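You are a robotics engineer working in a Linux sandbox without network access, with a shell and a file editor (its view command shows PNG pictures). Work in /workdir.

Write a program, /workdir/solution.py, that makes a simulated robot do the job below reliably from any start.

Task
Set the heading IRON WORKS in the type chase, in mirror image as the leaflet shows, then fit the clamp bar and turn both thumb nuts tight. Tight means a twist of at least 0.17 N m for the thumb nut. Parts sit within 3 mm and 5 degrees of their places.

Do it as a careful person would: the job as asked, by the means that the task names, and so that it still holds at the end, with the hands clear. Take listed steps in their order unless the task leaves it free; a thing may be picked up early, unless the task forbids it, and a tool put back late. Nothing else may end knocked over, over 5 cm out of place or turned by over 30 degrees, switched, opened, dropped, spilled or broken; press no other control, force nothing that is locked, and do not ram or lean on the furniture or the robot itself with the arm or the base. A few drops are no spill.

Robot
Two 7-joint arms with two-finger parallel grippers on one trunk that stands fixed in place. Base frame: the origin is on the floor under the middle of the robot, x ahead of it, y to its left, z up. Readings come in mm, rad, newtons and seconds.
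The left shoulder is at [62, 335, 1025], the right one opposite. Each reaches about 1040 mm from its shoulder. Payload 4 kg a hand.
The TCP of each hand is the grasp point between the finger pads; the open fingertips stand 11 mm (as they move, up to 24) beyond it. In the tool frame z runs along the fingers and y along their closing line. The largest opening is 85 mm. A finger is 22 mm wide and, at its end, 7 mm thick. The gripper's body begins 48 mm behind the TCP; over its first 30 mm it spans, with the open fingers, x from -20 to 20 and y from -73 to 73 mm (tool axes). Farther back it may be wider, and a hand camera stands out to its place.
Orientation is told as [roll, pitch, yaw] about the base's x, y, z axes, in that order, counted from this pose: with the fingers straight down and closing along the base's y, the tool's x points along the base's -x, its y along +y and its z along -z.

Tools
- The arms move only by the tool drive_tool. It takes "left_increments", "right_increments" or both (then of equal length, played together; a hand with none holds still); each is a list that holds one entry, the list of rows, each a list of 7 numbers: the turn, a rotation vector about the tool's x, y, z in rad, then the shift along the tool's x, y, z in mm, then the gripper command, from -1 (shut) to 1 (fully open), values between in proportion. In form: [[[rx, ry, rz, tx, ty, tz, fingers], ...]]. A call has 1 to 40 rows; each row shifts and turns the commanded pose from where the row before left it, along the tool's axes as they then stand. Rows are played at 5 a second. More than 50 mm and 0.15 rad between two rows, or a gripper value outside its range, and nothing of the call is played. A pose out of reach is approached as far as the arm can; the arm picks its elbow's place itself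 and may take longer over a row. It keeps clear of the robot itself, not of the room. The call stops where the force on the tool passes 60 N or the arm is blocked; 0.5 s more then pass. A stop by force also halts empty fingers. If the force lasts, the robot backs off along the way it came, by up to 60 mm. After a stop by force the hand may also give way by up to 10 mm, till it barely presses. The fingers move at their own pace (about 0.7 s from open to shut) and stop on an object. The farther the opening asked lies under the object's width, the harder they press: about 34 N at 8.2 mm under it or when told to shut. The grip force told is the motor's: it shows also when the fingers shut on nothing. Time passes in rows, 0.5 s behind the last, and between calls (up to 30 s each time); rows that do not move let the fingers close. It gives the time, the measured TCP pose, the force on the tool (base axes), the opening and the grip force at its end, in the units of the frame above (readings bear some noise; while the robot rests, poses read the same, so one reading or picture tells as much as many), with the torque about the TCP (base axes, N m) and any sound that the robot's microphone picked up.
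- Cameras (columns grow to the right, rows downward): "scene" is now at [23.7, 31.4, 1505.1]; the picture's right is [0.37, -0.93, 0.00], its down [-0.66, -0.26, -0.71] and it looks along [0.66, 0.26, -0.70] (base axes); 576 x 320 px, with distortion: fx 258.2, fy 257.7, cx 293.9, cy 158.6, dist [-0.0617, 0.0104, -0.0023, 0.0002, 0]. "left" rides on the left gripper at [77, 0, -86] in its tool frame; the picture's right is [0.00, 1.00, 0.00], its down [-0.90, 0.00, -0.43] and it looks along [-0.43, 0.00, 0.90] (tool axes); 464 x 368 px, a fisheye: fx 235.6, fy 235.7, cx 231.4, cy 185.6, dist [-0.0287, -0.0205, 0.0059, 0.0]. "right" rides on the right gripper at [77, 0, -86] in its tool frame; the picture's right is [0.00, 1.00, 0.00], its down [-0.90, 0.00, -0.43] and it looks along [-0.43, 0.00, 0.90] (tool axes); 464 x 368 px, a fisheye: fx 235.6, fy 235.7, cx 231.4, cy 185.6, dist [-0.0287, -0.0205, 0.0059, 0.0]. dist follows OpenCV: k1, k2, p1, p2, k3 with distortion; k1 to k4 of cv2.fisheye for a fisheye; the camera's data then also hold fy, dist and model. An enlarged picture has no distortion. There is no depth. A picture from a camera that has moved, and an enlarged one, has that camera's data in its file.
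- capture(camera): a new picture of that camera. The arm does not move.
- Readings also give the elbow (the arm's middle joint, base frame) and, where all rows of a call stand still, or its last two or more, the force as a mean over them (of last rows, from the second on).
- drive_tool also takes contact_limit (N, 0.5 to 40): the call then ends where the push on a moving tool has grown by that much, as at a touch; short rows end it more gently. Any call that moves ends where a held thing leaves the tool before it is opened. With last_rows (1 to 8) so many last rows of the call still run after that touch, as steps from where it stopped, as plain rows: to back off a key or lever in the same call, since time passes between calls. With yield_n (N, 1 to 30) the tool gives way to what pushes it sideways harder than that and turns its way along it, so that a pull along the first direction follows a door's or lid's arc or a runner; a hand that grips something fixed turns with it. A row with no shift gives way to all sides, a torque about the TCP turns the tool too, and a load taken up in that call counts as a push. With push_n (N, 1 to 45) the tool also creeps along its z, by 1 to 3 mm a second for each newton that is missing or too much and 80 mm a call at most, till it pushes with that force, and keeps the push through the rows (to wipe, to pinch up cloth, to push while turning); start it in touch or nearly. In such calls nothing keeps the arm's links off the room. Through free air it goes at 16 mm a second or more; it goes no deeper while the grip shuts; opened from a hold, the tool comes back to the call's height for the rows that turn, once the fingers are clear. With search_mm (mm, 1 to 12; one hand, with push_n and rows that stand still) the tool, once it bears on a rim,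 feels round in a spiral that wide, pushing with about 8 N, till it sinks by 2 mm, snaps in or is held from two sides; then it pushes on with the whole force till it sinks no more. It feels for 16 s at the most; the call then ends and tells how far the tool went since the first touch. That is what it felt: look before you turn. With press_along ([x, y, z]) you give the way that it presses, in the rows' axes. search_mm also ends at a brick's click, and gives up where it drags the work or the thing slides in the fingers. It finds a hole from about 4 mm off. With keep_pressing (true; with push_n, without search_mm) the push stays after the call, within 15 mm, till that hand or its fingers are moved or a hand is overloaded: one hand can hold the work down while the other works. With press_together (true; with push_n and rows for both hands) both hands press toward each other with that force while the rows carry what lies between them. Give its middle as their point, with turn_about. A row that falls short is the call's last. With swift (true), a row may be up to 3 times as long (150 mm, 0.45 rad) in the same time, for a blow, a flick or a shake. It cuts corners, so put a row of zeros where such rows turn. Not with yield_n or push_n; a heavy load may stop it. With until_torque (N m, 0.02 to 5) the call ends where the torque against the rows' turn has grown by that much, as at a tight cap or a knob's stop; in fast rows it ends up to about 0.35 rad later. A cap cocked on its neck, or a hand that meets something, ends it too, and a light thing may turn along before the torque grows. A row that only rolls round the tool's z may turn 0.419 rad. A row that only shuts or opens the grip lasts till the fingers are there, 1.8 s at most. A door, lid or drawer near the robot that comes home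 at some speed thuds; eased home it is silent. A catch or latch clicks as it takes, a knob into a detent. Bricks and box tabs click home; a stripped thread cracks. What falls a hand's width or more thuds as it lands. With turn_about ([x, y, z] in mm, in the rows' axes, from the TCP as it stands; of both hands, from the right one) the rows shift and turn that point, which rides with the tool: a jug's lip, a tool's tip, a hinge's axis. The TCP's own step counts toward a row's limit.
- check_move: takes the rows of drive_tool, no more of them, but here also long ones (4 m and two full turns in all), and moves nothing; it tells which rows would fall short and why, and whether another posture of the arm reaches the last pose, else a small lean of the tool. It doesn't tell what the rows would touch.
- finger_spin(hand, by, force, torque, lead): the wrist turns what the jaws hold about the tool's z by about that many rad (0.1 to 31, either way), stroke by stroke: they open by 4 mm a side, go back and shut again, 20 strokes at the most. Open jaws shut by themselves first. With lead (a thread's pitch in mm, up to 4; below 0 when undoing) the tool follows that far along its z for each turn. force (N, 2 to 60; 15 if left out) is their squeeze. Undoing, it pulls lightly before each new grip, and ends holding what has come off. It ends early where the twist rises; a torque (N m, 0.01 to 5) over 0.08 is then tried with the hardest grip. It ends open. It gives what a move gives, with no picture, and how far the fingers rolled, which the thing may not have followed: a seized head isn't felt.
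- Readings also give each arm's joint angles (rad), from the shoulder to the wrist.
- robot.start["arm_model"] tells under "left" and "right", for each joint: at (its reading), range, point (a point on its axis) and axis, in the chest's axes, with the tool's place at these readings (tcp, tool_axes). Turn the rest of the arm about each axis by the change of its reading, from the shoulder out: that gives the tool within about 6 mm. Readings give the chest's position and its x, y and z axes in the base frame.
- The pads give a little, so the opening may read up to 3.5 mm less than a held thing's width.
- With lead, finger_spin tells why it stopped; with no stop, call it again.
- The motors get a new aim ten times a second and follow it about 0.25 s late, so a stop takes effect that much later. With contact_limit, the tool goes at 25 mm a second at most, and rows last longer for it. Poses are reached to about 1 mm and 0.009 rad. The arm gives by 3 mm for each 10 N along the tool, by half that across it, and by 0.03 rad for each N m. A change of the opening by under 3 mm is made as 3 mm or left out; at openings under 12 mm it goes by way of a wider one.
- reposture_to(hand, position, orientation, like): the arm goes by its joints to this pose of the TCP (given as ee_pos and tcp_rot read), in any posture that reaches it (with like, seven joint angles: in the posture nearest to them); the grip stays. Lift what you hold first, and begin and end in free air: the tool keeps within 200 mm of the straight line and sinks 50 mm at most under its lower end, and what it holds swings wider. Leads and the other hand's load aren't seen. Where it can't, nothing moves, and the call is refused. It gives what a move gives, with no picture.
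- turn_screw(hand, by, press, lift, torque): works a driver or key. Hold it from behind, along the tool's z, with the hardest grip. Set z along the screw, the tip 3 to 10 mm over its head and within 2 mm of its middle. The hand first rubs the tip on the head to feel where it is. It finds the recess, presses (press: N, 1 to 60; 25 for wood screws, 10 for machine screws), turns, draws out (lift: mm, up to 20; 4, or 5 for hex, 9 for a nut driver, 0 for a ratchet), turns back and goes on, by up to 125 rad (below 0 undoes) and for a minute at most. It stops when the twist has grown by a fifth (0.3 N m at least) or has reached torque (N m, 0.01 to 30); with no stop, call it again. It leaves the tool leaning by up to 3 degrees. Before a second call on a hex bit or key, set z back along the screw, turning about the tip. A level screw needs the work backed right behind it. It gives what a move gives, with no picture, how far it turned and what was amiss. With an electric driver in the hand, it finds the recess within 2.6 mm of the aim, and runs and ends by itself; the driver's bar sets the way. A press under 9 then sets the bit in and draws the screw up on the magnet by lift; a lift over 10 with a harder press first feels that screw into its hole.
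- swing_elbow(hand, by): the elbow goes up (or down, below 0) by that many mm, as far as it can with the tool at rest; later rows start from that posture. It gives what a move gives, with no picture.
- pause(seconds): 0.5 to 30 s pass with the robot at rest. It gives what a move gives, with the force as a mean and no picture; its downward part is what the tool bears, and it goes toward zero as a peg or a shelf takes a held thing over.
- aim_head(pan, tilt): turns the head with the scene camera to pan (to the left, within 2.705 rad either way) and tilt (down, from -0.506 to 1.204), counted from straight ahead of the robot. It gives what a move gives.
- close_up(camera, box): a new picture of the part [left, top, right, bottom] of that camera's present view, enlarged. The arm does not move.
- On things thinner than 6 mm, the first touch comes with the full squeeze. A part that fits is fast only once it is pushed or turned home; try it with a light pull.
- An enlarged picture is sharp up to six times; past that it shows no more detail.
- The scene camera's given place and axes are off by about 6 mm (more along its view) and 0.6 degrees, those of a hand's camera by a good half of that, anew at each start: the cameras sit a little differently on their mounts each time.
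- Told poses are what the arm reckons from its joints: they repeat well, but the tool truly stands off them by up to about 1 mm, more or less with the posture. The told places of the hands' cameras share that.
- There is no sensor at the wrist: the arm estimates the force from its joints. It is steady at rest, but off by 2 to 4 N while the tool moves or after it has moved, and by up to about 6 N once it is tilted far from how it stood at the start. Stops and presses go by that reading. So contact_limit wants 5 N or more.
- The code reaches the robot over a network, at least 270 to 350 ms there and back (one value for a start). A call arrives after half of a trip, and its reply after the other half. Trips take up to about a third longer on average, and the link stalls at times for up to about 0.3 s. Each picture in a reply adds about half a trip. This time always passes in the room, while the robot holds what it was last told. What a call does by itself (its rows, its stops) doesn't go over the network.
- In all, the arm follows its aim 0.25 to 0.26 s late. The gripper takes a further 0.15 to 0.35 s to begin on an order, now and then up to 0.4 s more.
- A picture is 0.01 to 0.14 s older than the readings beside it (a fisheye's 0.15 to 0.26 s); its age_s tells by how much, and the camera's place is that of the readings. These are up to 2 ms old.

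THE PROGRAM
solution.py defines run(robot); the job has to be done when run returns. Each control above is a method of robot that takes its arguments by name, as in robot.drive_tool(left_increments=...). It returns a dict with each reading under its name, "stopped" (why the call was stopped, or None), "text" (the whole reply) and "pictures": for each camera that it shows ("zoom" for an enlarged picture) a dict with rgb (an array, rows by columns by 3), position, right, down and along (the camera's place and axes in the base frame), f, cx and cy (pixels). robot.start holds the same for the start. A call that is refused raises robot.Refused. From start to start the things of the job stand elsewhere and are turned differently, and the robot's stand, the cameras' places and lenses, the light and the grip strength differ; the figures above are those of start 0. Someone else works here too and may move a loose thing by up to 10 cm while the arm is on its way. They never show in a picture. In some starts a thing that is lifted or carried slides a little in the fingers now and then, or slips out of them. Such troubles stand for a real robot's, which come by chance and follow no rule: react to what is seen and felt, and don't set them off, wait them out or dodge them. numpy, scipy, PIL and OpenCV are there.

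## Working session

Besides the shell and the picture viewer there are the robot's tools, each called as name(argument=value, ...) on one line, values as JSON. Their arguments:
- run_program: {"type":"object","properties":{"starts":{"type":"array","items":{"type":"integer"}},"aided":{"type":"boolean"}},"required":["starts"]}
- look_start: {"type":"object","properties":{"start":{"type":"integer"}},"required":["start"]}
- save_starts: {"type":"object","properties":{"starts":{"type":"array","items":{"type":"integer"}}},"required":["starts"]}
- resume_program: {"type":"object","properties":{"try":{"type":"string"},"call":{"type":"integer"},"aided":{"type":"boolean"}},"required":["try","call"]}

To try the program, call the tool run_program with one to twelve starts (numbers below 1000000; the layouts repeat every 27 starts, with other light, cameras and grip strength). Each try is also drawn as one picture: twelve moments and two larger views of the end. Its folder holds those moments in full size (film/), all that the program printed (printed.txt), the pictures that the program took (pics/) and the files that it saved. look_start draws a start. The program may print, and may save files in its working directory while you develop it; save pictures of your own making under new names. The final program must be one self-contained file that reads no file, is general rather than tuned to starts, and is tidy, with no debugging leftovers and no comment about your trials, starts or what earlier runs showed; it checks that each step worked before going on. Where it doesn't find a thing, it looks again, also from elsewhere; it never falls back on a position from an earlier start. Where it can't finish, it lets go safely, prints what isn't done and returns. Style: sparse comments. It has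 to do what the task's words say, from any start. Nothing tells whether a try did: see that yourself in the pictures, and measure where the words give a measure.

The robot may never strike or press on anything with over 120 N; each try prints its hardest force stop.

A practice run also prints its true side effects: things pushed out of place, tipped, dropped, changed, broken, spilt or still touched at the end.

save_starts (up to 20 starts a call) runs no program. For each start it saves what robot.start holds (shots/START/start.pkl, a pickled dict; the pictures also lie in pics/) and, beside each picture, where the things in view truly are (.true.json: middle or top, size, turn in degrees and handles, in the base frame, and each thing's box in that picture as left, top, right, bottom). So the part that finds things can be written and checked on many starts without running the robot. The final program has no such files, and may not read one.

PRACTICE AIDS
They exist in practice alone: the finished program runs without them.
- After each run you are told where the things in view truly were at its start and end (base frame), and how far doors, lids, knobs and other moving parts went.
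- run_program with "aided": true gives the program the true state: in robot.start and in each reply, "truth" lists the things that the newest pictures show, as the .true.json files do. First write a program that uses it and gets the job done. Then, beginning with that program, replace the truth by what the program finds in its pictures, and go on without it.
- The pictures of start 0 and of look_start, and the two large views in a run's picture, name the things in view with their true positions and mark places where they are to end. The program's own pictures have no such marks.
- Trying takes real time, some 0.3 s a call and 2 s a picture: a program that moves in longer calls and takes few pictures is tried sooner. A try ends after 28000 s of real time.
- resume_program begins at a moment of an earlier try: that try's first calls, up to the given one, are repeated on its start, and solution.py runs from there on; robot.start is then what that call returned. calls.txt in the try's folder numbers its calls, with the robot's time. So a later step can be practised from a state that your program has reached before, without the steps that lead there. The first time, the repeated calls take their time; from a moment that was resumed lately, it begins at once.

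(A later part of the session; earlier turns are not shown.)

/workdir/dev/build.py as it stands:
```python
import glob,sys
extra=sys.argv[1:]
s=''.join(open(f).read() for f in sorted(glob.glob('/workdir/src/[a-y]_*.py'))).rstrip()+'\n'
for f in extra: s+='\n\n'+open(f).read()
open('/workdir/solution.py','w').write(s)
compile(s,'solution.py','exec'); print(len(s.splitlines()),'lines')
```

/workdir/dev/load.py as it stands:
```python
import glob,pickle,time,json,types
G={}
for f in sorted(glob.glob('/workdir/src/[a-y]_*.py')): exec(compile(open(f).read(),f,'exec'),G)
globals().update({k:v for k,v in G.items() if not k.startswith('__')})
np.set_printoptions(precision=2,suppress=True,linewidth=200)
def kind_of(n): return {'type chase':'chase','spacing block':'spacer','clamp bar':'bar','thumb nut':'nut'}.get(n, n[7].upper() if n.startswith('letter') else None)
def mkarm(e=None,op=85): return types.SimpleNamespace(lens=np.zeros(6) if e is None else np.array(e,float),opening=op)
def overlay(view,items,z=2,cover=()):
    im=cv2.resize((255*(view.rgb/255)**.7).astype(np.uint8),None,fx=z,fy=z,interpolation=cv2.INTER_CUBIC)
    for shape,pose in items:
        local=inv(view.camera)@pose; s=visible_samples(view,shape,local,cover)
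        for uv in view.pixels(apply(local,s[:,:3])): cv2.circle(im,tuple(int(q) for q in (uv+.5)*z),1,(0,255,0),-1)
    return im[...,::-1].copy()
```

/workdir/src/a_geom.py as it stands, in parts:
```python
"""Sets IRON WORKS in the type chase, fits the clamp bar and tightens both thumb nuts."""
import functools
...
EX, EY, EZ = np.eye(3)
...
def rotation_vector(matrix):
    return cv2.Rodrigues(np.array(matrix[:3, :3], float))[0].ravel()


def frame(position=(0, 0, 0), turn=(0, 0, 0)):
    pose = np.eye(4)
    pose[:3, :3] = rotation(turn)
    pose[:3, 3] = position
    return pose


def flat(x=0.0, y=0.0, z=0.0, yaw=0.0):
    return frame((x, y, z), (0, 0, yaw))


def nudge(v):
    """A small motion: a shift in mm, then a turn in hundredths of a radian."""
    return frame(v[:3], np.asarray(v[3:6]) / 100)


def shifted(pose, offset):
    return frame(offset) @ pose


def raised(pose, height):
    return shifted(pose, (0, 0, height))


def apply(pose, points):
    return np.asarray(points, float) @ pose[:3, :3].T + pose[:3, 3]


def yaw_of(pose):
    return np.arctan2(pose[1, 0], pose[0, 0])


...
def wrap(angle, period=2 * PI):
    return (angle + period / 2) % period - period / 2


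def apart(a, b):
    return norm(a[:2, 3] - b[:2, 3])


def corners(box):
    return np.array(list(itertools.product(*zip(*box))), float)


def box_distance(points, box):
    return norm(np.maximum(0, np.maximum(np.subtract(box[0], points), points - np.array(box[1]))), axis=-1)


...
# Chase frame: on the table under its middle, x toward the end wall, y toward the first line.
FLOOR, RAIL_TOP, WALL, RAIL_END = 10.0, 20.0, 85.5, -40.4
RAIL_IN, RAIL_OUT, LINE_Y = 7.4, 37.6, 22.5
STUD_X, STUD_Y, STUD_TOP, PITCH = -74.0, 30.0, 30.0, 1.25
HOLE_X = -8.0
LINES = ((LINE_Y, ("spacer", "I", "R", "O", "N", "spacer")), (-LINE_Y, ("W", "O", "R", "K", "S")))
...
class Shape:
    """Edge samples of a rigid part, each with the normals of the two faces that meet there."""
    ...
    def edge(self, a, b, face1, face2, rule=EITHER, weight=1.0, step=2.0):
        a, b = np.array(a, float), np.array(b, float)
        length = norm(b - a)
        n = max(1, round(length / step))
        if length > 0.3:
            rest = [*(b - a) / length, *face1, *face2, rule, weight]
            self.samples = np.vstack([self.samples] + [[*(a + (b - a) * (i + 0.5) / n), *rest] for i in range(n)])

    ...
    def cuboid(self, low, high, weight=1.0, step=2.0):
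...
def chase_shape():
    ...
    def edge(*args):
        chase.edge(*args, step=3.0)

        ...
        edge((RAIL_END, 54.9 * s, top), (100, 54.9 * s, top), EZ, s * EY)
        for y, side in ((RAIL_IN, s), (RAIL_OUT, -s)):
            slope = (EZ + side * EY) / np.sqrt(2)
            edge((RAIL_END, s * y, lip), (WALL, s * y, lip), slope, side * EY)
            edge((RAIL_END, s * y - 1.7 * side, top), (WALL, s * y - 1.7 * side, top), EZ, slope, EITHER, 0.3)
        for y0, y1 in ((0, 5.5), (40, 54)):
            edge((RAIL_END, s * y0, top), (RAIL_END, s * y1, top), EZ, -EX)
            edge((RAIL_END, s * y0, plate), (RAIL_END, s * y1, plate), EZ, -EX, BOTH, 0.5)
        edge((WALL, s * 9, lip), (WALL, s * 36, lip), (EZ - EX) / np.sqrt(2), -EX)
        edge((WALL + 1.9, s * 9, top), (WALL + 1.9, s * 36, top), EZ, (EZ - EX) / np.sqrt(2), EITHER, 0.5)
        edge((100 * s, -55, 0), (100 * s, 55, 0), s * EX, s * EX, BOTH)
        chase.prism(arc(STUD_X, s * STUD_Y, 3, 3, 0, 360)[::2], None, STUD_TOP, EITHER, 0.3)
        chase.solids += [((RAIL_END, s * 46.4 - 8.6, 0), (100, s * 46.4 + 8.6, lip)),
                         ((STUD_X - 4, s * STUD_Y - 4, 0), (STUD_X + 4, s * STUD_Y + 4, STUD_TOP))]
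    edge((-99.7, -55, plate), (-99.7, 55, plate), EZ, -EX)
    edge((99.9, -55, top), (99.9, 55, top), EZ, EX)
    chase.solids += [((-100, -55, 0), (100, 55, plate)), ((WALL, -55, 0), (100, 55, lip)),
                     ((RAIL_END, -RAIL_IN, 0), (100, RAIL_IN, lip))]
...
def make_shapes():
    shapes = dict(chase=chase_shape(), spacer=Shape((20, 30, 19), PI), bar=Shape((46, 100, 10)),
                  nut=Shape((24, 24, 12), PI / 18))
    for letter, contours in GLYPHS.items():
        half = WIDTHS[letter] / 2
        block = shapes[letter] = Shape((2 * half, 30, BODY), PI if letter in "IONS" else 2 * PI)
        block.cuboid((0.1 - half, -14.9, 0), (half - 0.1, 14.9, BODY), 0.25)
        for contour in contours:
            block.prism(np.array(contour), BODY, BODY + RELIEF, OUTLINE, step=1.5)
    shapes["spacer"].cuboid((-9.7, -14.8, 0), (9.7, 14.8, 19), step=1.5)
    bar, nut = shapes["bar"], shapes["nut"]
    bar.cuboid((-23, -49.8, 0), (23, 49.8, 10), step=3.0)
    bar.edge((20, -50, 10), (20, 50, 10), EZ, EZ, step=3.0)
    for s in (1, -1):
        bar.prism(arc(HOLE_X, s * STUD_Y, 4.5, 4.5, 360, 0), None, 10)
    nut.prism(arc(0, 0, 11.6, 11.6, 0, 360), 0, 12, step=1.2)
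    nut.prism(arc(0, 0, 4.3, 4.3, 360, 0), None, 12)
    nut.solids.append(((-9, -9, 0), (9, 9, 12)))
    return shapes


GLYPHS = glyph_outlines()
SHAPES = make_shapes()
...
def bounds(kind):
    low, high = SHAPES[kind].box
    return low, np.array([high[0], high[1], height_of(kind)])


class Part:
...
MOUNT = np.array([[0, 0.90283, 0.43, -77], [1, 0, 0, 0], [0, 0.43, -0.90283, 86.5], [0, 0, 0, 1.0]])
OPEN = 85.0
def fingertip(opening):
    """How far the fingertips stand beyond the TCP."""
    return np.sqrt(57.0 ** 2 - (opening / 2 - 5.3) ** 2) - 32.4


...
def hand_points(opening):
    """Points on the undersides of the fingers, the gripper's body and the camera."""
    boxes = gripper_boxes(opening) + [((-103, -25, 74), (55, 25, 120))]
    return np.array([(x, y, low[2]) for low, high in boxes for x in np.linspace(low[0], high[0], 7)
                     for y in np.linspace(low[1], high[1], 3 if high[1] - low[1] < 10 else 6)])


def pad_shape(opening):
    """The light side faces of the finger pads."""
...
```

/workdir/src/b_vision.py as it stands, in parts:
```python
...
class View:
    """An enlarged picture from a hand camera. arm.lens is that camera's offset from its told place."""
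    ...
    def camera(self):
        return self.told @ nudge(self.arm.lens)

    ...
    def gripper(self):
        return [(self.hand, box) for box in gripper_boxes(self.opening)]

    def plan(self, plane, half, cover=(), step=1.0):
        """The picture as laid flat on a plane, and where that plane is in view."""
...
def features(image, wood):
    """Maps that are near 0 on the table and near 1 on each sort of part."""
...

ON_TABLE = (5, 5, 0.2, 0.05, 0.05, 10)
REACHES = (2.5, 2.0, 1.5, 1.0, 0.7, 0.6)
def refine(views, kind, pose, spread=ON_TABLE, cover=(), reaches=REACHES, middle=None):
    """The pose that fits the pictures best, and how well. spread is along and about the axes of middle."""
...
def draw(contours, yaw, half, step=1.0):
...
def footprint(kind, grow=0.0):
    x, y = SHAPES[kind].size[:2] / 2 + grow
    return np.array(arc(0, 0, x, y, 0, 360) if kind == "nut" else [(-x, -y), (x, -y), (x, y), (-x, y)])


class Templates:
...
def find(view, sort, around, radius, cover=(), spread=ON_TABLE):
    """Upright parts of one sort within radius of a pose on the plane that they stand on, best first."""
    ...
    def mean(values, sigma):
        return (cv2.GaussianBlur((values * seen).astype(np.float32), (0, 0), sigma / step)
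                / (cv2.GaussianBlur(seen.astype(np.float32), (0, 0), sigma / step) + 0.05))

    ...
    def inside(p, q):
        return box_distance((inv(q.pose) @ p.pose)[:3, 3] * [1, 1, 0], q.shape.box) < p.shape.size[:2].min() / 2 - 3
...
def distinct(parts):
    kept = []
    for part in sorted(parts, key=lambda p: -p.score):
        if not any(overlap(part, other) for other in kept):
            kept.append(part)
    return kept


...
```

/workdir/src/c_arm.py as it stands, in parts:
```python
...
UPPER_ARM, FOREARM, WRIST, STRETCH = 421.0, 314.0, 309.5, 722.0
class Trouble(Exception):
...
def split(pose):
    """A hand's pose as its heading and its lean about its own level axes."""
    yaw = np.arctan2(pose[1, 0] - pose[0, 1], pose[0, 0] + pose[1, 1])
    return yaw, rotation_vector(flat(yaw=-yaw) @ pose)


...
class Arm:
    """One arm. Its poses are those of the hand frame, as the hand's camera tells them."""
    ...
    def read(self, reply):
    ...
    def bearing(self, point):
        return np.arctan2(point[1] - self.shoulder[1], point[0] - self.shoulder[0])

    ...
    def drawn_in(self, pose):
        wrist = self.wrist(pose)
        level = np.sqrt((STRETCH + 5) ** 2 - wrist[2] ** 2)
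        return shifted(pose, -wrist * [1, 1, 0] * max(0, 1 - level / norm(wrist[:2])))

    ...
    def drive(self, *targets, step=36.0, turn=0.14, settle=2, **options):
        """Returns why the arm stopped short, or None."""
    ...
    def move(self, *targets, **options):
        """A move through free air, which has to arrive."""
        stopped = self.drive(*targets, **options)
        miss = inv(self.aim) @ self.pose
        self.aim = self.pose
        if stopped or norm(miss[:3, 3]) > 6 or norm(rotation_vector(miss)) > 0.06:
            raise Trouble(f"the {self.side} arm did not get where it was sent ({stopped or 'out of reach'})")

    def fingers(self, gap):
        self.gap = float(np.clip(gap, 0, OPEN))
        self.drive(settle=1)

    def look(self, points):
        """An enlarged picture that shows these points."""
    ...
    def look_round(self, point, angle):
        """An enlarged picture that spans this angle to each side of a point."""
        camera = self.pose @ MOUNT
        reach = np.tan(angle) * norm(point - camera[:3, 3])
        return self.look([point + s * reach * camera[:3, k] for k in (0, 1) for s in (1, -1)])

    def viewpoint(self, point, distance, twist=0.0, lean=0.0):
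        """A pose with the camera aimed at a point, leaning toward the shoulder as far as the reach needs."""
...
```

View /workdir/v.png

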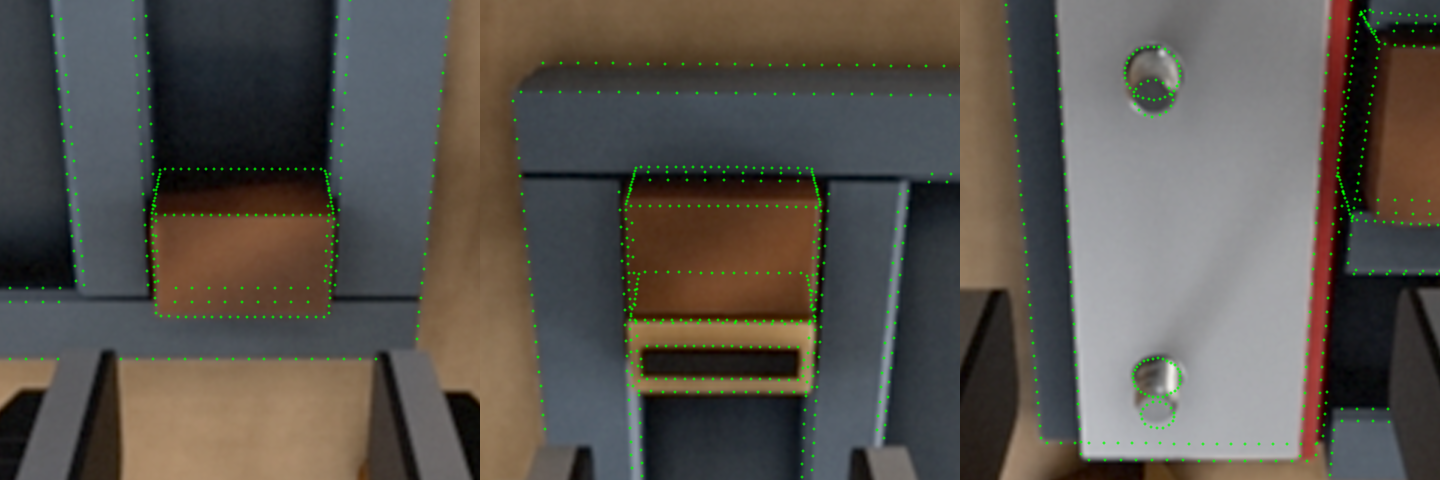

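```bash
cd /workdir; python - <<'EOF'
s=open('src/a_geom.py').read()
s=s.replace("10.0, 20.0, 85.5, -40.4","10.0, 20.0, 85.2, -40.4").replace("spacer=Shape((20, 30, 19), PI)","spacer=Shape((19.5, 30, 19), PI)").replace("cuboid((-9.7, -14.8, 0), (9.7, 14.8, 19)","cuboid((-9.6, -14.8, 0), (9.6, 14.8, 19)")
s=s.replace("edge((WALL, s * 9, lip), (WALL, s * 36, lip)","edge((WALL + 0.3, s * 9, lip), (WALL + 0.3, s * 36, lip)").replace("WALL + 1.9","WALL + 2.2")
open('src/a_geom.py','w').write(s)
s=open('src/b_vision.py').read()
s=s.rstrip()+'''


def table_level(views, aims):
    """The height at which neighbouring pictures of the table agree best."""
    def texture(view, plane):
        image, seen = view.plan(plane, 120, step=3.0)
        grey = np.log(image.mean(2) + 20)
        return np.clip(grey - cv2.GaussianBlur(grey, (0, 0), 3), -0.1, 0.1), seen

    def agreement(z):
        total = 0.0
        for i in range(len(views) - 1):
            plane = flat(*(aims[i] + aims[i + 1])[:2] / 2, z)
            (a, seen_a), (b, seen_b) = texture(views[i], plane), texture(views[i + 1], plane)
            a, b = a[seen_a & seen_b], b[seen_a & seen_b]
            total += a @ b / (norm(a) * norm(b) + 1)
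        return total

    return max(aims[0][2] + np.arange(-120, 121, 6), key=agreement)


def calibrate(arm, pad_views, chase_views=(), chase=np.eye(4)):
    """Finds how the camera sits on its mount, and the chase with it."""
    def chase_at(x):
        return chase @ nudge([*x[6:9], 0, 0, x[9]])

    def sight(view):
        return view, SHAPES["chase"], lambda x: inv(view.told @ nudge(x[:6])) @ chase_at(x), view.gripper()

    sights = [(view, pad_shape(view.opening), lambda x: inv(MOUNT @ nudge(x[:6])), []) for view in pad_views]
    x, quality, _ = fit(sights + [sight(view) for view in chase_views], (4, 4, 4, 0.6, 0.6, 0.6, 6, 6, 10, 5),
                        (6, 5, 4, 3, 2.5, 2, 1.5, 1, 1, 0.7, 0.6, 0.6))
    arm.lens = x[:6]
    return chase_at(x), quality


class Table:
    """Where the table top is bare or holds only parts, and how far that is from what stands behind it."""
    STEP, HALF = 4.0, 700.0

    def __init__(self, views, middle, chase):
        self.middle = middle
        wood = False
        for view in views:
            image, seen = view.plan(middle, self.HALF, step=self.STEP)
            wood = wood | (seen & features(image, view.wood)["wood"])
        top = cv2.morphologyEx(wood.astype(np.uint8), cv2.MORPH_OPEN, np.ones((3, 3)))
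        cv2.fillConvexPoly(top, self.cells(apply(chase, np.pad(footprint("chase", 20), ((0, 0), (0, 1))))), 1)
        top = cv2.morphologyEx(top, cv2.MORPH_CLOSE, cv2.getStructuringElement(cv2.MORPH_ELLIPSE, (15, 15)))
        labels = ndimage.label(top)[0]
        top = ndimage.binary_fill_holes(labels == labels[tuple(self.cells(chase[:3, 3])[::-1])])
        self.inside = ndimage.distance_transform_edt(top) * self.STEP
        self.room = ndimage.distance_transform_edt(top | ~np.maximum.accumulate(top, axis=1)) * self.STEP

    def cells(self, points):
        at = (np.asarray(points)[..., :2] - self.middle[:2, 3] + self.HALF) / self.STEP
        return np.clip(np.rint(at), 0, 2 * self.HALF / self.STEP).astype(np.int32)

    def margin(self, points):
        return self.inside[tuple(self.cells(points).T[::-1])]

    def room_at(self, points):
        return self.room[tuple(self.cells(points).T[::-1])]


'''
open('src/b_vision.py','w').write(s)
EOF
cat > src/d_job.py <<'EOF'
# ---------------------------------------------------------------- the job

WORKSPACE = [np.array([690.0, y, 740.0]) for y in (620, 420, 220, 20, -180)]
CARRY, HOVER = 37.0, 60.0
SMALL_SORTS = ("letter", "spacer", "nut", "bar")
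TORQUE = 0.3


class Step:
    def __init__(self, kind, place, name):
        self.kind, self.place, self.name = kind, place, name


def leaflet_steps():
    steps = []
    for number, (y, line) in enumerate(LINES, 1):
        x = WALL
        for kind in line:
            width = SHAPES[kind].size[0]
            steps.append(Step(kind, flat(x - width / 2, y, FLOOR), f"{kind} in line {number}"))
            x -= width
    steps.append(Step("bar", flat(STUD_X - HOLE_X, 0, FLOOR), "clamp bar"))
    return steps + [Step("nut", flat(STUD_X, s * STUD_Y, FLOOR + 10), f"thumb nut {n}") for n, s in ((1, 1), (2, -1))]


class Grasp:
    """A way to hold a part. grip is the hand's pose in the part's frame."""

    def __init__(self, arm, grip, width, spare=12.0):
        self.arm, self.grip, self.width, self.spare = arm, grip, width, spare


def pinch(width, x=0.0, y=0.0, z=0.0, yaw=0.0, lean=0.0):
    """The hand's pose with the fingertips at a point."""
    return flat(x, y, z, yaw) @ frame(turn=(0, lean, 0)) @ flat(z=fingertip(width))


class Job:
    def __init__(self, robot):
        self.robot = robot
        self.left, self.right = Arm(robot, "left"), Arm(robot, "right")
        self.steps, self.done = leaflet_steps(), []
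        self.loose, self.held, self.grasp = [], None, None
        self.chase = self.table = self.active = None
        self.level = WORKSPACE[0][2]

    def run(self):
        self.survey()
        for step in self.steps:
            self.attempt(step)
            self.done.append(step)

    def attempt(self, step):
        for _ in range(10):
            try:
                return self.fit(step)
            except Trouble as trouble:
                print(f"{step.name}: {trouble}")
                self.recover()
        raise Trouble(f"gave up on the {step.name}")

    # ------------------------------------------------------------ getting about

    def use(self, arm):
        if self.active is not arm:
            self.park(self.right if arm is self.left else self.left)
            self.active = arm
            if arm is self.right and not arm.lens.any():
                arm.fingers(OPEN)
                calibrate(arm, [self.look_at_pads(arm)])

    def rise(self, arm):
        low = apply(arm.aim, hand_points(round(arm.opening)))[:, 2].min()
        if low < self.level + CARRY + 5:
            arm.move(arm.drawn_in(raised(arm.aim, self.level + CARRY + 10 - low)), settle=0)

    def park(self, arm):
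        self.rise(arm)
        point = arm.shoulder + [330, 0.5 * arm.shoulder[1], 35]
        arm.move(arm.drawn_in(raised(arm.aim, np.clip(point[2] - arm.aim[2, 3], 0, 100))),
                 flat(*point, arm.bearing(point) + PI))

    def go(self, arm, pose, gap=OPEN):
        self.use(arm)
        self.rise(arm)
        arm.gap = gap
        arm.move(arm.drawn_in(pose))

    def spot(self, pose, height=0.0):
        return np.array([*pose[:2, 3], self.level + height])

    # ------------------------------------------------------------ looking

    def look_at_pads(self, arm):
        half = arm.opening / 2 + 14
        return arm.look(apply(arm.pose, corners(((-11, -half, -32), (11, half, 32)))))

    def sweep(self, twist=0.0, shift=(0, 0, 0)):
        views = []
        for point in WORKSPACE:
            point = np.array([*point[:2], self.level]) + shift
            self.go(self.left, self.left.viewpoint(point, 400, twist, 0.44))
            views.append(self.left.look_round(point, 0.53))
        return views

    def survey(self):
        for twist, shift in ((0.0, (0, 0, 0)), (0.7, (-50, 60, 0)), (-0.7, (30, -60, 0))):
            views = self.sweep(twist, shift)
            self.level = table_level(views, WORKSPACE)
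            found = [chase for view in views for chase in find(view, "chase", self.aim_of(view), 250, spread=UNKNOWN_HEIGHT)]
            if found and self.learn_camera(max(found, key=lambda part: part.score).pose):
                self.table = Table(views, flat(*WORKSPACE[2][:2], self.level), self.chase)
                for view in views:
                    self.note(view, self.aim_of(view), 270)
                return
        raise Trouble("the chase was not found")

    def aim_of(self, view):
        eye, along = view.camera[:3, 3], view.camera[:3, 2]
        return flat(*(eye + along * (self.level - eye[2]) / along[2]))

    def learn_camera(self, chase):
        arm, pads, views = self.left, [], []
        for twist, distance, gap in ((2.0, 230, OPEN), (0.0, 290, 40), (-2.0, 230, OPEN)):
            self.go(arm, arm.viewpoint(apply(chase, (0, 0, 15)), distance, twist), gap)
            views.append(arm.look(apply(chase, 1.15 * corners(bounds("chase")))))
            if twist >= 0:
                pads.append(self.look_at_pads(arm))
        self.chase, quality = calibrate(arm, pads, views, flat(*chase[:3, 3], yaw_of(chase)))
        self.level = self.chase[2, 3]
        return quality > 0.55

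    def fitted(self, but=None):
        return [(self.chase @ step.place, bounds(step.kind)) for step in self.done if step is not but]

    def chase_boxes(self):
        return [(self.chase, box) for box in SHAPES["chase"].solids]

    def note(self, view, around, radius):
        """Updates the loose parts from a picture, and returns those seen in it."""
        cover = [(self.chase, SHAPES["chase"].box)] + self.fitted()
        seen = distinct([part for sort in SMALL_SORTS for part in find(view, sort, around, radius, cover)
                         if part.score > 0.6 and self.table.margin(part.pose[:3, 3]) > 0])
        for part in seen:
            part.pose = flat(*part.pose[:2, 3], self.level, yaw_of(part.pose))
        self.loose = distinct(self.loose + seen)
        return seen

    def track_chase(self, view, cover=()):
        """Updates the chase's pose from a picture; tells whether it is still about where it was."""
        pose, quality = refine([view], "chase", self.chase, cover=self.fitted() + list(cover))
        if quality > 0.5:
            self.chase = flat(*pose[:2, 3], self.level, yaw_of(pose))
        return quality > 0.5

    def find_chase(self):
        arm = self.left
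        for twist in (0.0, 1.2, -1.2):
            point = self.spot(self.chase)
            self.go(arm, arm.viewpoint(point, 380, twist, 0.44))
            view = arm.look_round(point, 0.55)
            for part in find(view, "chase", flat(*point), 170):
                self.chase = part.pose
                if self.track_chase(view):
                    return self.note(view, flat(*point), 250)
        raise Trouble("the chase is not to be seen")

    def seek(self, kind, near=None):
        """Looks for a part round where it was, then all over the table."""
        arm = self.left
        for twist in () if near is None else (0.0, 1.3, -1.3):
            point = self.spot(near)
            self.go(arm, arm.viewpoint(point, 300, twist, 0.44))
            if any(part.kind == kind for part in self.note(arm.look_round(point, 0.52), flat(*point), 190)):
                return
        for twist, shift in ((0.6, (-40, 70, 0)), (-0.6, (40, -70, 0))):
            for view in self.sweep(twist, shift):
                self.note(view, self.aim_of(view), 270)
            if any(part.kind == kind for part in self.loose):
                return
        raise Trouble(f"no {kind} is to be seen")

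    def recheck(self, part, grasp):
        """Looks at a part from just above its grasp; tells whether it is still there."""
        arm = grasp.arm
        self.go(arm, raised(part.pose @ grasp.grip, HOVER), grasp.width + grasp.spare)
        view = arm.look_round(self.spot(part.pose, 10), 0.5)
        self.loose.remove(part)
        for other in self.note(view, part.pose, 65):
            if other.kind == part.kind and apart(other.pose, part.pose) < 20 and other in self.loose:
                turn = wrap(yaw_of(other.pose) - yaw_of(part.pose), part.shape.period)
                part.pose, part.score = flat(*other.pose[:3, 3], yaw_of(part.pose) + turn), other.score
                self.loose[self.loose.index(other)] = part
                return True
        return False

    # ------------------------------------------------------------ planning

    def obstacles(self, but=None):
        return ([(part.pose, bounds(part.kind)) for part in self.loose if part is not but]
                + self.chase_boxes() + self.fitted())

    def clearance(self, hand, opening, obstacles):
        points = apply(hand, hand_points(round(opening)))
        return min([self.table.room_at(points).min() + 2, 3 * (points[:, 2].min() - self.level)]
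                   + [box_distance(apply(inv(pose), points), box).min() for pose, box in obstacles
                      if apart(pose, hand) < 220])

    def reaches(self, arm, hand, lift):
        return min(arm.slack(hand), arm.slack(raised(hand, lift)))

    def fitting_grips(self, step, chase):
        """The grips with which the left hand can put a part in its place, and the width that they span."""
        place = chase @ step.place
        if step.kind == "nut":
            width, grips = 24, [pinch(24, z=2.5, yaw=self.left.bearing(place[:3, 3]) + PI - yaw_of(place))]
        elif step.kind == "bar":
            width, grips = 46, [pinch(46, 0, 6, 5.5, yaw) for yaw in (PI / 2, -PI / 2)]
        else:
            half = SHAPES[step.kind].size[0] / 2
            back = max(0.0, 12.5 - half) if step.place[0, 3] + half < WALL - 1 else 0.0
            width, grips = 30, [pinch(30, -back, 0, 11.7, yaw) for yaw in (0, PI)]
        return width, [grip for grip in grips if self.reaches(self.left, place @ grip, CARRY - FLOOR) > 0]

    def best_grasp(self, part, options, obstacles):
        """Of (cost, arm, grip, width), the grasps that are in reach and have room, best first."""
        rated = []
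        for cost, arm, grip, width in options:
            hand = part.pose @ grip
            slack = self.reaches(arm, hand, CARRY)
            for spare in (12.0, 7.0) if slack > 0 else ():
                room = self.clearance(hand, width + spare, obstacles)
                if room > 2:
                    rated.append((cost - min(room, 6) - 0.4 * spare - min(slack, 30) / 15, Grasp(arm, grip, width, spare)))
        return [grasp for _, grasp in sorted(rated, key=lambda pair: pair[0])]

    def direct_grasp(self, part, step, obstacles):
        """A grasp that serves both for picking the part and for fitting it."""
        arm = self.left
        width, grips = self.fitting_grips(step, self.chase)
        options = []
        for grip, turn in itertools.product(grips, np.arange(0, 2 * PI - 0.01, part.shape.period)):
            swing = arm.twist(part.pose @ flat(yaw=turn) @ grip) - arm.twist(self.chase @ step.place @ grip)
            options.append((0.5 * abs(swing), arm, flat(yaw=turn) @ grip, width))
        return next(iter(self.best_grasp(part, options, obstacles)), None)

    def shifting_grasps(self, part):
        """Grasps for moving a part on the table, with either hand and leaning if need be."""
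        options = []
        size = part.shape.size
        turns = dict(nut=np.arange(0, 2 * PI, PI / 8), bar=(PI / 2, -PI / 2)).get(part.kind, np.arange(4) * PI / 2)
        for arm, turn, lean in itertools.product((self.left, self.right), turns, np.arange(-6, 7) / 10):
            width = size[1] if abs(np.cos(turn)) > 0.5 else size[0]
            for along in (-30, 0, 30) if part.kind == "bar" else (0,):
                z = max(size[2] - 13, 2.5 + 11 * abs(np.sin(lean)))
                grip = flat(yaw=turn) @ pinch(width, along - 8 * lean * (size[2] < 15), 0, z, 0, lean)
                options.append((12 * abs(lean) + abs(along) / 15 + 2 * (arm is not self.active), arm, grip, width))
        return self.best_grasp(part, options, self.obstacles(part))

    def free_place(self, part, grasp, step=None, keep_off=()):
        """A bare place on the table where this grasp can leave the part, ready for its step."""
        obstacles = self.obstacles(part) + list(keep_off)
        radius = norm(part.shape.size[:2]) / 2
        grid = np.mgrid[-400:401:15, -500:501:15, 0:1].reshape(3, -1).T + self.spot(self.chase)
        room = np.min([box_distance(apply(inv(pose), grid), box) for pose, box in obstacles], axis=0) - radius
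        distance = norm(grid[:, :2] - self.left.shoulder[:2], axis=1)
        good = (room > 12) & (self.table.margin(grid) > radius + 25) & (distance < STRETCH - 30)
        cost = norm(grid - part.pose[:3, 3], axis=1) + 0.5 * norm(grid - self.chase[:3, 3], axis=1) - 8 * np.minimum(room, 35)
        turns = sorted(np.arange(-5, 7) * PI / 6, key=abs)
        for point, turn in itertools.product(grid[good][np.argsort(cost[good])][:150], turns):
            there = Part(part.kind, flat(*point, yaw_of(part.pose) + turn))
            hand = there.pose @ grasp.grip
            if (self.reaches(grasp.arm, hand, CARRY) > 5 and self.clearance(hand, grasp.width + 8, obstacles) > 5
                    and (step is None or self.direct_grasp(there, step, obstacles))):
                return there.pose

    # ------------------------------------------------------------ handling

    def pick(self, part, grasp):
        arm, hand = grasp.arm, part.pose @ grasp.grip
        arm.gap = grasp.width + grasp.spare
        arm.move(raised(hand, 26), settle=1)
        if arm.drive(hand, contact_limit=8):
            raise Trouble("the fingers met something on the way down")
        arm.fingers(grasp.width - 10)
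        if abs(arm.opening - grasp.width) > 2.5:
            arm.fingers(grasp.width + grasp.spare)
            raise Trouble("the fingers did not close on it")
        miss = inv(hand) @ arm.pose
        grasp.grip = grasp.grip @ frame(miss[:3, 3] * [1, 0, 1], rotation_vector(miss) * EY)
        self.loose.remove(part)
        self.held, self.grasp = part, grasp

    def check_hold(self):
        arm = self.grasp.arm
        self.held.pose = arm.pose @ inv(self.grasp.grip)
        if arm.opening < self.grasp.width - 4:
            lost, self.held = self.held, None
            self.loose.append(Part(lost.kind, flat(*self.spot(lost.pose), yaw_of(lost.pose)), 0.0))
            arm.fingers(self.grasp.width + 4)
            raise Trouble("it slipped out of the fingers")

    def bear(self, *poses, **options):
        """Takes the held part through these poses of its own; returns why the arm stopped short, or None."""
        stopped = self.grasp.arm.drive(*[pose @ self.grasp.grip for pose in poses], **options)
        self.check_hold()
        return stopped

    def carry(self, pose):
        """Takes the held part to above a pose, low over everything on the table."""
        arm = self.grasp.arm
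        here = arm.aim @ inv(self.grasp.grip)
        ends = [raised(end, self.level + CARRY - end[2, 3]) for end in (here, pose)]
        stopped = self.bear(*ends, step=28.0)
        short = apart(arm.aim, arm.pose)
        arm.aim = arm.pose
        if stopped or short > 6:
            raise Trouble("the arm did not get there with it")

    def release(self, spare=4.0):
        self.grasp.arm.fingers(self.grasp.width + spare)
        part, self.held = self.held, None
        return part

    def put_down(self, pose):
        self.carry(pose)
        self.bear(raised(pose, 14), settle=0)
        self.bear(raised(pose, -0.5), contact_limit=6)
        part = self.release(8.0)
        part.pose = pose
        self.loose.append(part)
        self.rise(self.grasp.arm)

    def shift(self, part, step=None, keep_off=()):
        """Moves a part to a free place on the table."""
        looked = None
        for _ in range(3):
            plans = ((grasp, self.free_place(part, grasp, step, keep_off)) for grasp in self.shifting_grasps(part)[:12])
            grasp, pose = next((plan for plan in plans if plan[1] is not None), (None, None))
            if grasp is None:
                raise Trouble("there is no way to move it")
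            if grasp.arm is looked:
                self.pick(part, grasp)
                return self.put_down(pose)
            if not self.recheck(part, grasp):
                return self.seek(part.kind, part.pose)
            looked = grasp.arm

    def take(self, step):
        """Gets a part for this step into the left hand, held as the step needs it."""
        checked = None
        for _ in range(10):
            parts = sorted((p for p in self.loose if p.kind == step.kind), key=lambda p: (p is not checked, -p.score))
            if not parts:
                self.seek(step.kind)
                continue
            plans = ((part, self.direct_grasp(part, step, self.obstacles(part))) for part in parts)
            part, grasp = next((plan for plan in plans if plan[1]), (parts[0], None))
            if grasp is None:
                checked = self.shift(part, step)
            elif part is checked:
                self.pick(part, grasp)
                turn = round(yaw_of(grasp.grip @ inv(self.fitting_grips(step, self.chase)[1][0])) / part.shape.period)
                grasp.grip = flat(yaw=-turn * part.shape.period) @ grasp.grip if part.shape.period < 2 * PI else grasp.grip
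                return
            elif self.recheck(part, grasp):
                checked = part
            else:
                self.seek(step.kind, part.pose)
        raise Trouble("it could not be picked up")

    def recover(self):
        if self.held:
            pose = self.free_place(self.held, self.grasp)
            if pose is None:
                raise Trouble("there is no room to put it down")
            try:
                self.put_down(pose)
            except Trouble as trouble:
                print(trouble)
        self.rise(self.active)

    # ------------------------------------------------------------ bringing the chase within reach

    def chase_in_reach(self, chase, margin=0.0):
        away = chase[:3, 3] - self.left.shoulder
        chase = shifted(chase, margin * away * [1, 1, 0] / norm(away[:2]))
        return all(self.fitting_grips(step, chase)[1] for step in self.steps[len(self.done):])

    def draw_chase_near(self):
        arm = self.left
        toward = arm.bearing(self.chase[:3, 3]) + PI
        needed = {step.kind for step in self.steps}
        plans = []
        for angle in toward + np.arange(-4, 5) / 5:
            ways = (d * np.array([np.cos(angle), np.sin(angle), 0]) for d in range(10, 200, 4))
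            way = next((w for w in ways if self.chase_in_reach(shifted(self.chase, w), 6)), None)
            if way is not None:
                swept = [(shifted(self.chase, t * way), SHAPES["chase"].box) for t in (0.3, 0.65, 1)]
                blockers = [part for part in self.loose if any(
                    box_distance(apply(inv(pose), part.pose[:3, 3]), box) < norm(part.shape.size[:2]) / 2 + 8
                    for pose, box in swept)]
                cost = norm(way) + sum(4 if part.kind in needed else 500 for part in blockers)
                plans.append((cost, way, swept, blockers))
        if not plans:
            raise Trouble("the chase cannot be brought within reach")
        _, way, swept, blockers = min(plans, key=lambda plan: plan[0])
        if blockers:
            return self.shift(blockers[0], keep_off=swept)
        chase = Part("chase", self.chase)
        options = [(abs(x) / 20 + abs(y) / 15 + 10 * abs(lean), arm, pinch(width, x, y, FLOOR + 2 + 11 * abs(lean), yaw, lean), width)
                   for y, width in ((0, 14.5), (46.3, 17.4), (-46.3, 17.4)) for x in range(-25, 70, 15)
                   for yaw in (0, PI) for lean in (0, 0.2, -0.2, 0.4, -0.4)]
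        obstacles = [(part.pose, bounds(part.kind)) for part in self.loose] + self.fitted()
        grasps = [grasp for grasp in self.best_grasp(chase, options, obstacles)
                  if arm.slack(shifted(self.chase @ grasp.grip, way)) > 0
                  and self.clearance(shifted(self.chase @ grasp.grip, way), grasp.width + 8, obstacles) > 1]
        if not grasps:
            raise Trouble("the chase cannot be gripped")
        grasp = grasps[0]
        self.go(arm, raised(self.chase @ grasp.grip, HOVER), grasp.width + 10)
        if not self.track_chase(arm.look_round(self.spot(self.chase), 0.6)):
            return self.find_chase()
        hand = self.chase @ grasp.grip
        arm.move(raised(hand, 22), settle=1)
        if arm.drive(hand, contact_limit=8):
            raise Trouble("the fingers met something over the chase")
        arm.fingers(0)
        if abs(arm.opening - grasp.width) < 3:
            arm.drive(shifted(hand, way * (1 + 2 / norm(way))), shifted(hand, way), step=6.0)
            self.chase = shifted(self.chase, arm.pose[:3, 3] - hand[:3, 3])
        arm.fingers(grasp.width + 8)
        self.go(arm, raised(arm.aim, HOVER + 20), grasp.width + 8)
        if not self.track_chase(arm.look_round(self.spot(self.chase), 0.6)):
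            self.find_chase()

    # ------------------------------------------------------------ fitting

    def fit(self, step):
        for _ in range(12):
            if self.chase_in_reach(self.chase):
                break
            self.draw_chase_near()
        self.take(step)
        self.carry(self.chase @ step.place)
        self.line_up(step)
        dict(bar=self.fit_bar, nut=self.fit_nut).get(step.kind, self.fit_block)(step)

    def line_up(self, step):
        """Checks the held part and the chase under it."""
        arm, part = self.left, self.held
        close = arm.look(apply(part.pose, corners(np.add(bounds(part.kind), [[-6], [6]]))))
        self.inspect_hold(close)
        view = arm.look_round(apply(arm.pose, (-15, 0, -60)), 0.62)
        if not self.track_chase(view, [(part.pose, bounds(part.kind))]):
            self.recover()
            self.find_chase()
            raise Trouble("the chase was not where it had been")

    def inspect_hold(self, view):
        pass

    def measure(self, step, view):
        """A fitted part's pose in the frame of its place, and how well the picture bears that out."""
        place = self.chase @ step.place
        self.track_chase(view, [(place, bounds(step.kind))])
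        place = self.chase @ step.place
        pose, quality = refine([view], step.kind, place, (3, 1, 0.1, 0.1, 0.1, 3), self.fitted(step) + self.chase_boxes())
        return inv(place) @ pose, quality

    def fit_block(self, step):
        arm = self.left

        def at(x, z):
            return self.chase @ flat(x, 0, z) @ step.place

        self.bear(at(-3, 24), settle=1)
        arm.aim = arm.pose
        self.bear(at(-3, 13), contact_limit=8, settle=0)
        arm.aim = arm.pose
        self.bear(at(-3, 0.2), contact_limit=12)
        if self.held.pose[2, 3] > at(0, 3)[2, 3]:
            raise Trouble("it did not go into the channel")
        self.push_home(step, 3)
        self.release()
        arm.move(raised(arm.aim, 35))
        off, quality = self.measure(step, arm.look_round(at(0, 15)[:3, 3], 0.5))
        self.report(step, off, quality)

    def push_home(self, step, gap):
        arm = self.left
        arm.drive(shifted(arm.aim, (gap + 1.5) * self.chase[:3, 0]), contact_limit=6, step=1.0)

    def report(self, step, off, quality):
        pass

    def fit_bar(self, step):
        arm = self.left

        def at(z):
            return self.chase @ flat(-0.3, 0, z) @ step.place

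        self.bear(at(23), settle=1)
        arm.aim = arm.pose
        self.bear(at(14.3), contact_limit=8)
        if self.held.pose[2, 3] > at(17.5)[2, 3]:
            raise Trouble("it did not go over the studs")
        self.release(6.0)
        arm.move(raised(arm.aim, 35))
        off, quality = self.measure(step, arm.look_round(at(10)[:3, 3], 0.55))
        self.report(step, off, quality)

    def fit_nut(self, step):
        arm = self.left

        def at(z):
            return self.chase @ flat(z=z) @ step.place

        self.bear(at(13), settle=1)
        arm.aim = arm.pose
        self.bear(at(5), contact_limit=6, step=2.0)
        part, self.held = self.held, None
        for _ in range(8):
            stopped = arm.read(self.robot.finger_spin(hand="left", by=25, force=20, torque=TORQUE, lead=PITCH))
            arm.aim, arm.gap = arm.pose, arm.opening
            if stopped:
                break
        arm.move(raised(arm.aim, 35))
        off, quality = self.measure(step, arm.look_round(at(10)[:3, 3], 0.55))
        self.report(step, off, quality)


def run(robot):
    job = Job(robot)
    try:
        job.run()
    except Trouble as trouble:
        print("Stopped:", trouble)
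    job.park(job.left)
EOF
sed -i 's/^ON_TABLE = (5, 5, 0.2, 0.05, 0.05, 10)/ON_TABLE = (5, 5, 0.05, 0.02, 0.02, 10)\nUNKNOWN_HEIGHT = (5, 5, 10, 0.02, 0.02, 10)/' src/b_vision.py
cat > dev/dbg.py <<'EOF'
import pickle, sys, time, traceback
np.set_printoptions(precision=2, suppress=True, linewidth=220)
LOG=[]; OUT=open('trace.txt','w')
def tr(*a): print(*a,file=OUT,flush=True)
def kind_of(n): return {'type chase':'chase','spacing block':'spacer','clamp bar':'bar','thumb nut':'nut'}.get(n, n[7].upper() if n.startswith('letter') else None)
class Spy:
    def __init__(s,r): s.r=r; s.start=r.start; s.Refused=r.Refused; s.n=0; s.job=None
    def __getattr__(s,n):
        def f(**k):
            r=getattr(s.r,n)(**k); s.n+=1
            fr=sys._getframe(1); st=[]
            while fr:
                if fr.f_code.co_name not in ('play','drive','move','look','look_round','run','attempt','fit','w','<module>','_run','bear','<genexpr>') and fr.f_code.co_filename==sys._getframe(0).f_code.co_filename: st.append(fr.f_code.co_name)
                fr=fr.f_back
            tag='<'.join(st[:3]); j=s.job
            if n=='close_up':
                a=j.left if k['camera']=='left' else j.right; p=dict(r['pictures']['zoom']); p['rgb']=cv2.imencode('.png',p['rgb'])[1]
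                LOG.append(dict(n=s.n,tag=tag,pic=p,truth=r.get('truth'),opening=a.opening,side=a.side,lens=a.lens.copy(),chase=j.chase,level=j.level,done=len(j.done),held=j.held and (j.held.kind,j.grasp.grip),loose=[(p.kind,p.pose,p.score) for p in j.loose]))
                tr(s.n,'pic',len(LOG)-1,tag)
            elif n!='check_move':
                h='left' if 'left_increments' in k or k.get('hand')=='left' else 'right'
                snd=[l for l in r['text'].split('\n') if 'sound' in l.lower() or 'heard' in l.lower()]
                tr(s.n,tag,h[0],'t',r['clock'],r[h+'_ee_pos'],'F',r[h+'_ft_force'],'op',r[h+'_opening'],'q7',round(r[h+'_joint angles'][6],1),(r['stopped'] or '')[:70],*snd,*[f'{q}={r[q]}' for q in ('fingers rolled','strokes') if q in r])
            return r
        return f
def _wrap(name,after):
    old=getattr(Job,name)
    def w(self,*a,**k):
        r=old(self,*a,**k); after(self,r,*a,**k); return r
    setattr(Job,name,w)
_wrap('survey',lambda j,r:tr('SURVEY level',round(j.level,2),'lens',j.left.lens,[(p.kind,*map(int,p.pose[:2,3]),round(float(p.score),2)) for p in j.loose]))
if hasattr(Job,'report'): _wrap('report',lambda j,r,s,off,q:tr('REPORT',s.name,off[:3,3],round(yaw_of(off)*100,1),'q',round(q,2)))
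_print=print
def print(*a,**k):
    _print(*a,**k)
    if 'file' not in k: _print('PRINT',*a,file=OUT,flush=True)
_run=run; _init=Job.__init__
def _i(self,robot): _init(self,robot); robot.job=self
Job.__init__=_i
def run(robot):
    t=time.time(); c=time.process_time()
    try: _run(Spy(robot))
    finally: pickle.dump(LOG,open('log.pkl','wb')); tr('real',round(time.time()-t),'cpu',round(time.process_time()-c))
EOF
python dev/build.py dev/dbg.py
cat >> dev/load.py <<'EOF'
def loadlog(d):
    L=pickle.load(open(glob.glob(f'/workdir/runs/{d}*/log.pkl')[0] if '/' not in d else d,'rb'))
    for e in L:
        if e.get('pic') is not None and e['pic']['rgb'].ndim<3: e['pic']['rgb']=cv2.imdecode(e['pic']['rgb'],1)
    return L
def viewof(e,lens=None): return View(e['pic'],mkarm(e['lens'] if lens is None else lens,e['opening']))
EOF
cat > /tmp/q.py <<'EOF'
import sys; sys.path.insert(0,'dev')
from load import *
L=pickle.load(open('runs/010_start21/log.pkl','rb'))
a=mkarm(); V=[View(e['pic'],a) for e in L[:5]]
t=time.time(); z=table_level(V,WORKSPACE); print(z,time.time()-t)
j=Job.__new__(Job); j.level=z; j.done=[]; j.loose=[]
F=[c for v in V for c in find(v,'chase',j.aim_of(v),250,spread=UNKNOWN_HEIGHT)]; print([(c.pose[:3,3],yaw_of(c.pose),c.score) for c in F],time.time()-t)
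c=max(F,key=lambda p:p.score).pose
W=lambda i:View(L[i]['pic'],a) 
def W(i): a.opening=L[i]['opening']; return View(L[i]['pic'],a)
j.chase,q=calibrate(a,[W(6),W(8)],[W(5),W(7),W(9)],flat(*c[:3,3],yaw_of(c))); print(j.chase[:3,3],q,a.lens); j.level=j.chase[2,3]
j.table=Table(V,flat(690,220,j.level),j.chase)
for v in V: j.note(v,j.aim_of(v),270)
print([(p.kind,*map(int,p.pose[:2,3]),round(float(p.score),2)) for p in j.loose],time.time()-t)
im=np.zeros((351,351,3),np.uint8)
for v in V:
    i,s=v.plan(j.table.middle,700,step=4.); im[s]=i[s][...,::-1]
cv2.imwrite('v.png',np.hstack([im,cv2.cvtColor(np.clip(j.table.inside*4,0,255).astype(np.uint8),8),cv2.cvtColor(np.clip(j.table.room*4,0,255).astype(np.uint8),8)]))
EOF
python /tmp/q.py
```

```text
1370 lines
752.0 1.030785322189331
[(array([707.6 , 265.1 , 742.41]), np.float64(-1.4121359407933494), np.float64(0.8332553213068064)), (array([709.07, 264.7 , 743.62]), np.float64(-1.4124867659498386), np.float64(0.860499857998536))] 2.058849334716797
[707.98 264.28 740.64] 0.8928017467242191 [ 0.22  0.16  1.68 -0.11  0.16 -0.65]
[('spacer', 731, 413, 0.88), ('S', 574, 429, 0.84), ('nut', 791, 128, 0.82), ('I', 604, 330, 0.79), ('O', 544, 86, 0.79), ('N', 815, 195, 0.78), ('W', 656, -127, 0.77), ('O', 768, 493, 0.77), ('E', 691, 560, 0.77), ('bar', 719, 54, 0.76), ('K', 564, -54, 0.75), ('R', 571, 233, 0.75), ('R', 575, 499, 0.71), ('nut', 612, 79, 0.7), ('I', 883, 400, 0.68), ('spacer', 537, 322, 0.68), ('I', 910, 462, 0.64), ('M', 770, 559, 0.64), ('I', 735, 433, 0.63), ('I', 937, 458, 0.63), ('I', 903, 349, 0.61), ('I', 544, 336, 0.6)] 11.749276638031006
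```

View /workdir/v.png

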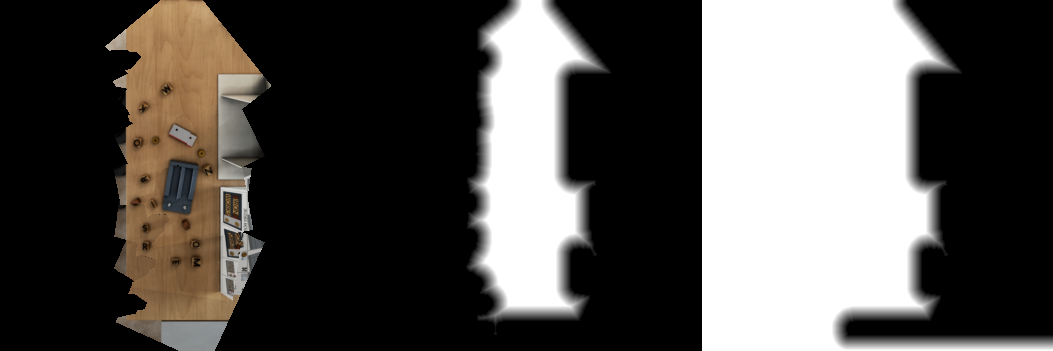

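```bash
cd /workdir; cat > /tmp/q.py <<'EOF'
import sys; sys.path.insert(0,'dev')
from load import *
j=Job.__new__(Job); j.level=740
R={}
for d in ('009_start0','009_start12','009_start15','009_start16','010_start21'):
    L=[e for e in pickle.load(open(f'runs/{d}/log.pkl','rb')) if e['tag']=='survey']
    T=[t for e in L for t in e['truth'] if kind_of(t['name'])]+[dict(name='letter m',centre=[770,560]),dict(name='letter e',centre=[690,560])]
    fl=[]
    for e in L:
        v=View(e['pic'],mkarm())
        im,seen=v.plan(flat(400,200,740),40,step=4.)
        if seen.sum()>50: fl.append(np.percentile(features(im,v.wood)['cold'][seen],[5,50]).round(2))
        for p in find(v,'letter',j.aim_of(v),270):
            ok=any(kind_of(t['name'])==p.kind and norm(p.pose[:2,3]-t['centre'][:2])<9 for t in T)
            im,seen=v.plan(p.pose@flat(z=22),30); m=features(im,v.wood)
            g=draw(GLYPHS[p.kind],0,30); f=draw([footprint(p.kind,-.5)],0,30)*(cv2.dilate(g,np.ones((3,3)))<.3)
            g=g>.9
            R.setdefault((ok,p.kind=='I'),[]).append((p.score,m['cold'][g].mean(),m['ink'][g].mean(),(m['cold']*f).sum()/f.sum(),(m['ink']*f).sum()/f.sum()))
    print(d,fl)
for k,v in R.items():
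    v=np.array(v); print(k,len(v)); print(np.percentile(v,[0,10,50,90,100],axis=0).T)
v=np.array(R[False,True]+R.get((False,False),[])); print(v[(v[:,0]>.55)&(v[:,1]-v[:,3]>.15)])
EOF
python /tmp/q.py
```

```text
009_start0 [array([0.66, 0.83])]
009_start12 [array([0.41, 0.54])]
009_start15 [array([0.65, 0.78])]
009_start16 [array([0.41, 0.55])]
010_start21 []
(True, False) 77
[[ 0.57  0.69  0.79  0.9   0.92]
 [-0.08  0.03  0.26  0.43  0.62]
 [ 0.49  0.6   0.67  0.78  0.82]
 [-0.19 -0.17 -0.11  0.    0.38]
 [-0.36 -0.3  -0.18 -0.03  0.06]]
(True, True) 7
[[ 0.67  0.68  0.79  0.86  0.89]
 [-0.17 -0.15 -0.03  0.12  0.22]
 [ 0.37  0.42  0.49  0.61  0.69]
 [-0.2  -0.19 -0.17 -0.14 -0.13]
 [-0.24 -0.23 -0.2  -0.15 -0.14]]
(False, True) 78
[[ 0.42  0.5   0.58  0.67  0.77]
 [-0.2  -0.19  0.93  1.27  1.3 ]
 [ 0.02  0.13  0.79  1.02  1.05]
 [-0.2  -0.17  0.29  0.93  1.16]
 [-0.16 -0.07  0.16  0.44  0.64]]
(False, False) 1
[[ 0.51  0.51  0.51  0.51  0.51]
 [-0.17 -0.17 -0.17 -0.17 -0.17]
 [ 0.14  0.14  0.14  0.14  0.14]
 [-0.11 -0.11 -0.11 -0.11 -0.11]
 [-0.11 -0.11 -0.11 -0.11 -0.11]]
[[ 0.64  1.29  0.99  1.07  0.36]
 [ 0.7   1.3   1.05  1.11  0.37]
 [ 0.63  0.97  0.77  0.1   0.15]
 [ 0.6   1.26  1.01  0.65  0.48]
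 [ 0.77  0.93  0.86  0.76  0.15]
 [ 0.67  0.96  0.82  0.63  0.32]
 [ 0.66  0.95  0.85  0.77  0.14]
 [ 0.66  0.57  0.6   0.1   0.17]
 [ 0.65  0.94  0.8   0.64  0.28]
 [ 0.63  0.93  0.83  0.52  0.45]
 [ 0.59  0.94  0.84  0.25  0.37]
 [ 0.58  1.02  0.86  0.67  0.29]
 [ 0.69  1.25  1.    0.97  0.32]
 [ 0.62  0.33  0.77 -0.03  0.1 ]
 [ 0.61  0.14  0.68 -0.09  0.05]
 [ 0.71  1.27  1.03  0.94  0.28]
 [ 0.57  1.24  1.02  0.32  0.43]
 [ 0.56  1.24  1.02  0.87  0.54]
 [ 0.56  1.27  0.99  0.85  0.34]
 [ 0.76  1.13  0.91  0.86  0.23]
 [ 0.67  1.13  0.91  0.89  0.26]
 [ 0.66  0.73  0.61  0.09  0.11]
 [ 0.58  0.8   0.69  0.07  0.1 ]
 [ 0.67  1.23  1.    0.93  0.24]
 [ 0.63  1.24  1.01  0.26  0.22]
 [ 0.62  1.24  0.99  0.79  0.45]
 [ 0.61  0.78  0.65  0.08  0.05]
 [ 0.58  1.25  1.01  0.98  0.28]
 [ 0.57  1.22  0.99  0.33  0.21]
 [ 0.57  1.29  1.05  0.76  0.35]
 [ 0.69  1.2   0.96  0.91  0.21]
 [ 0.6   1.24  1.01  0.25  0.21]
 [ 0.59  1.25  1.02  0.74  0.34]
 [ 0.58  1.23  1.    0.32  0.21]
 [ 0.55  1.27  1.02  0.87  0.38]]
```

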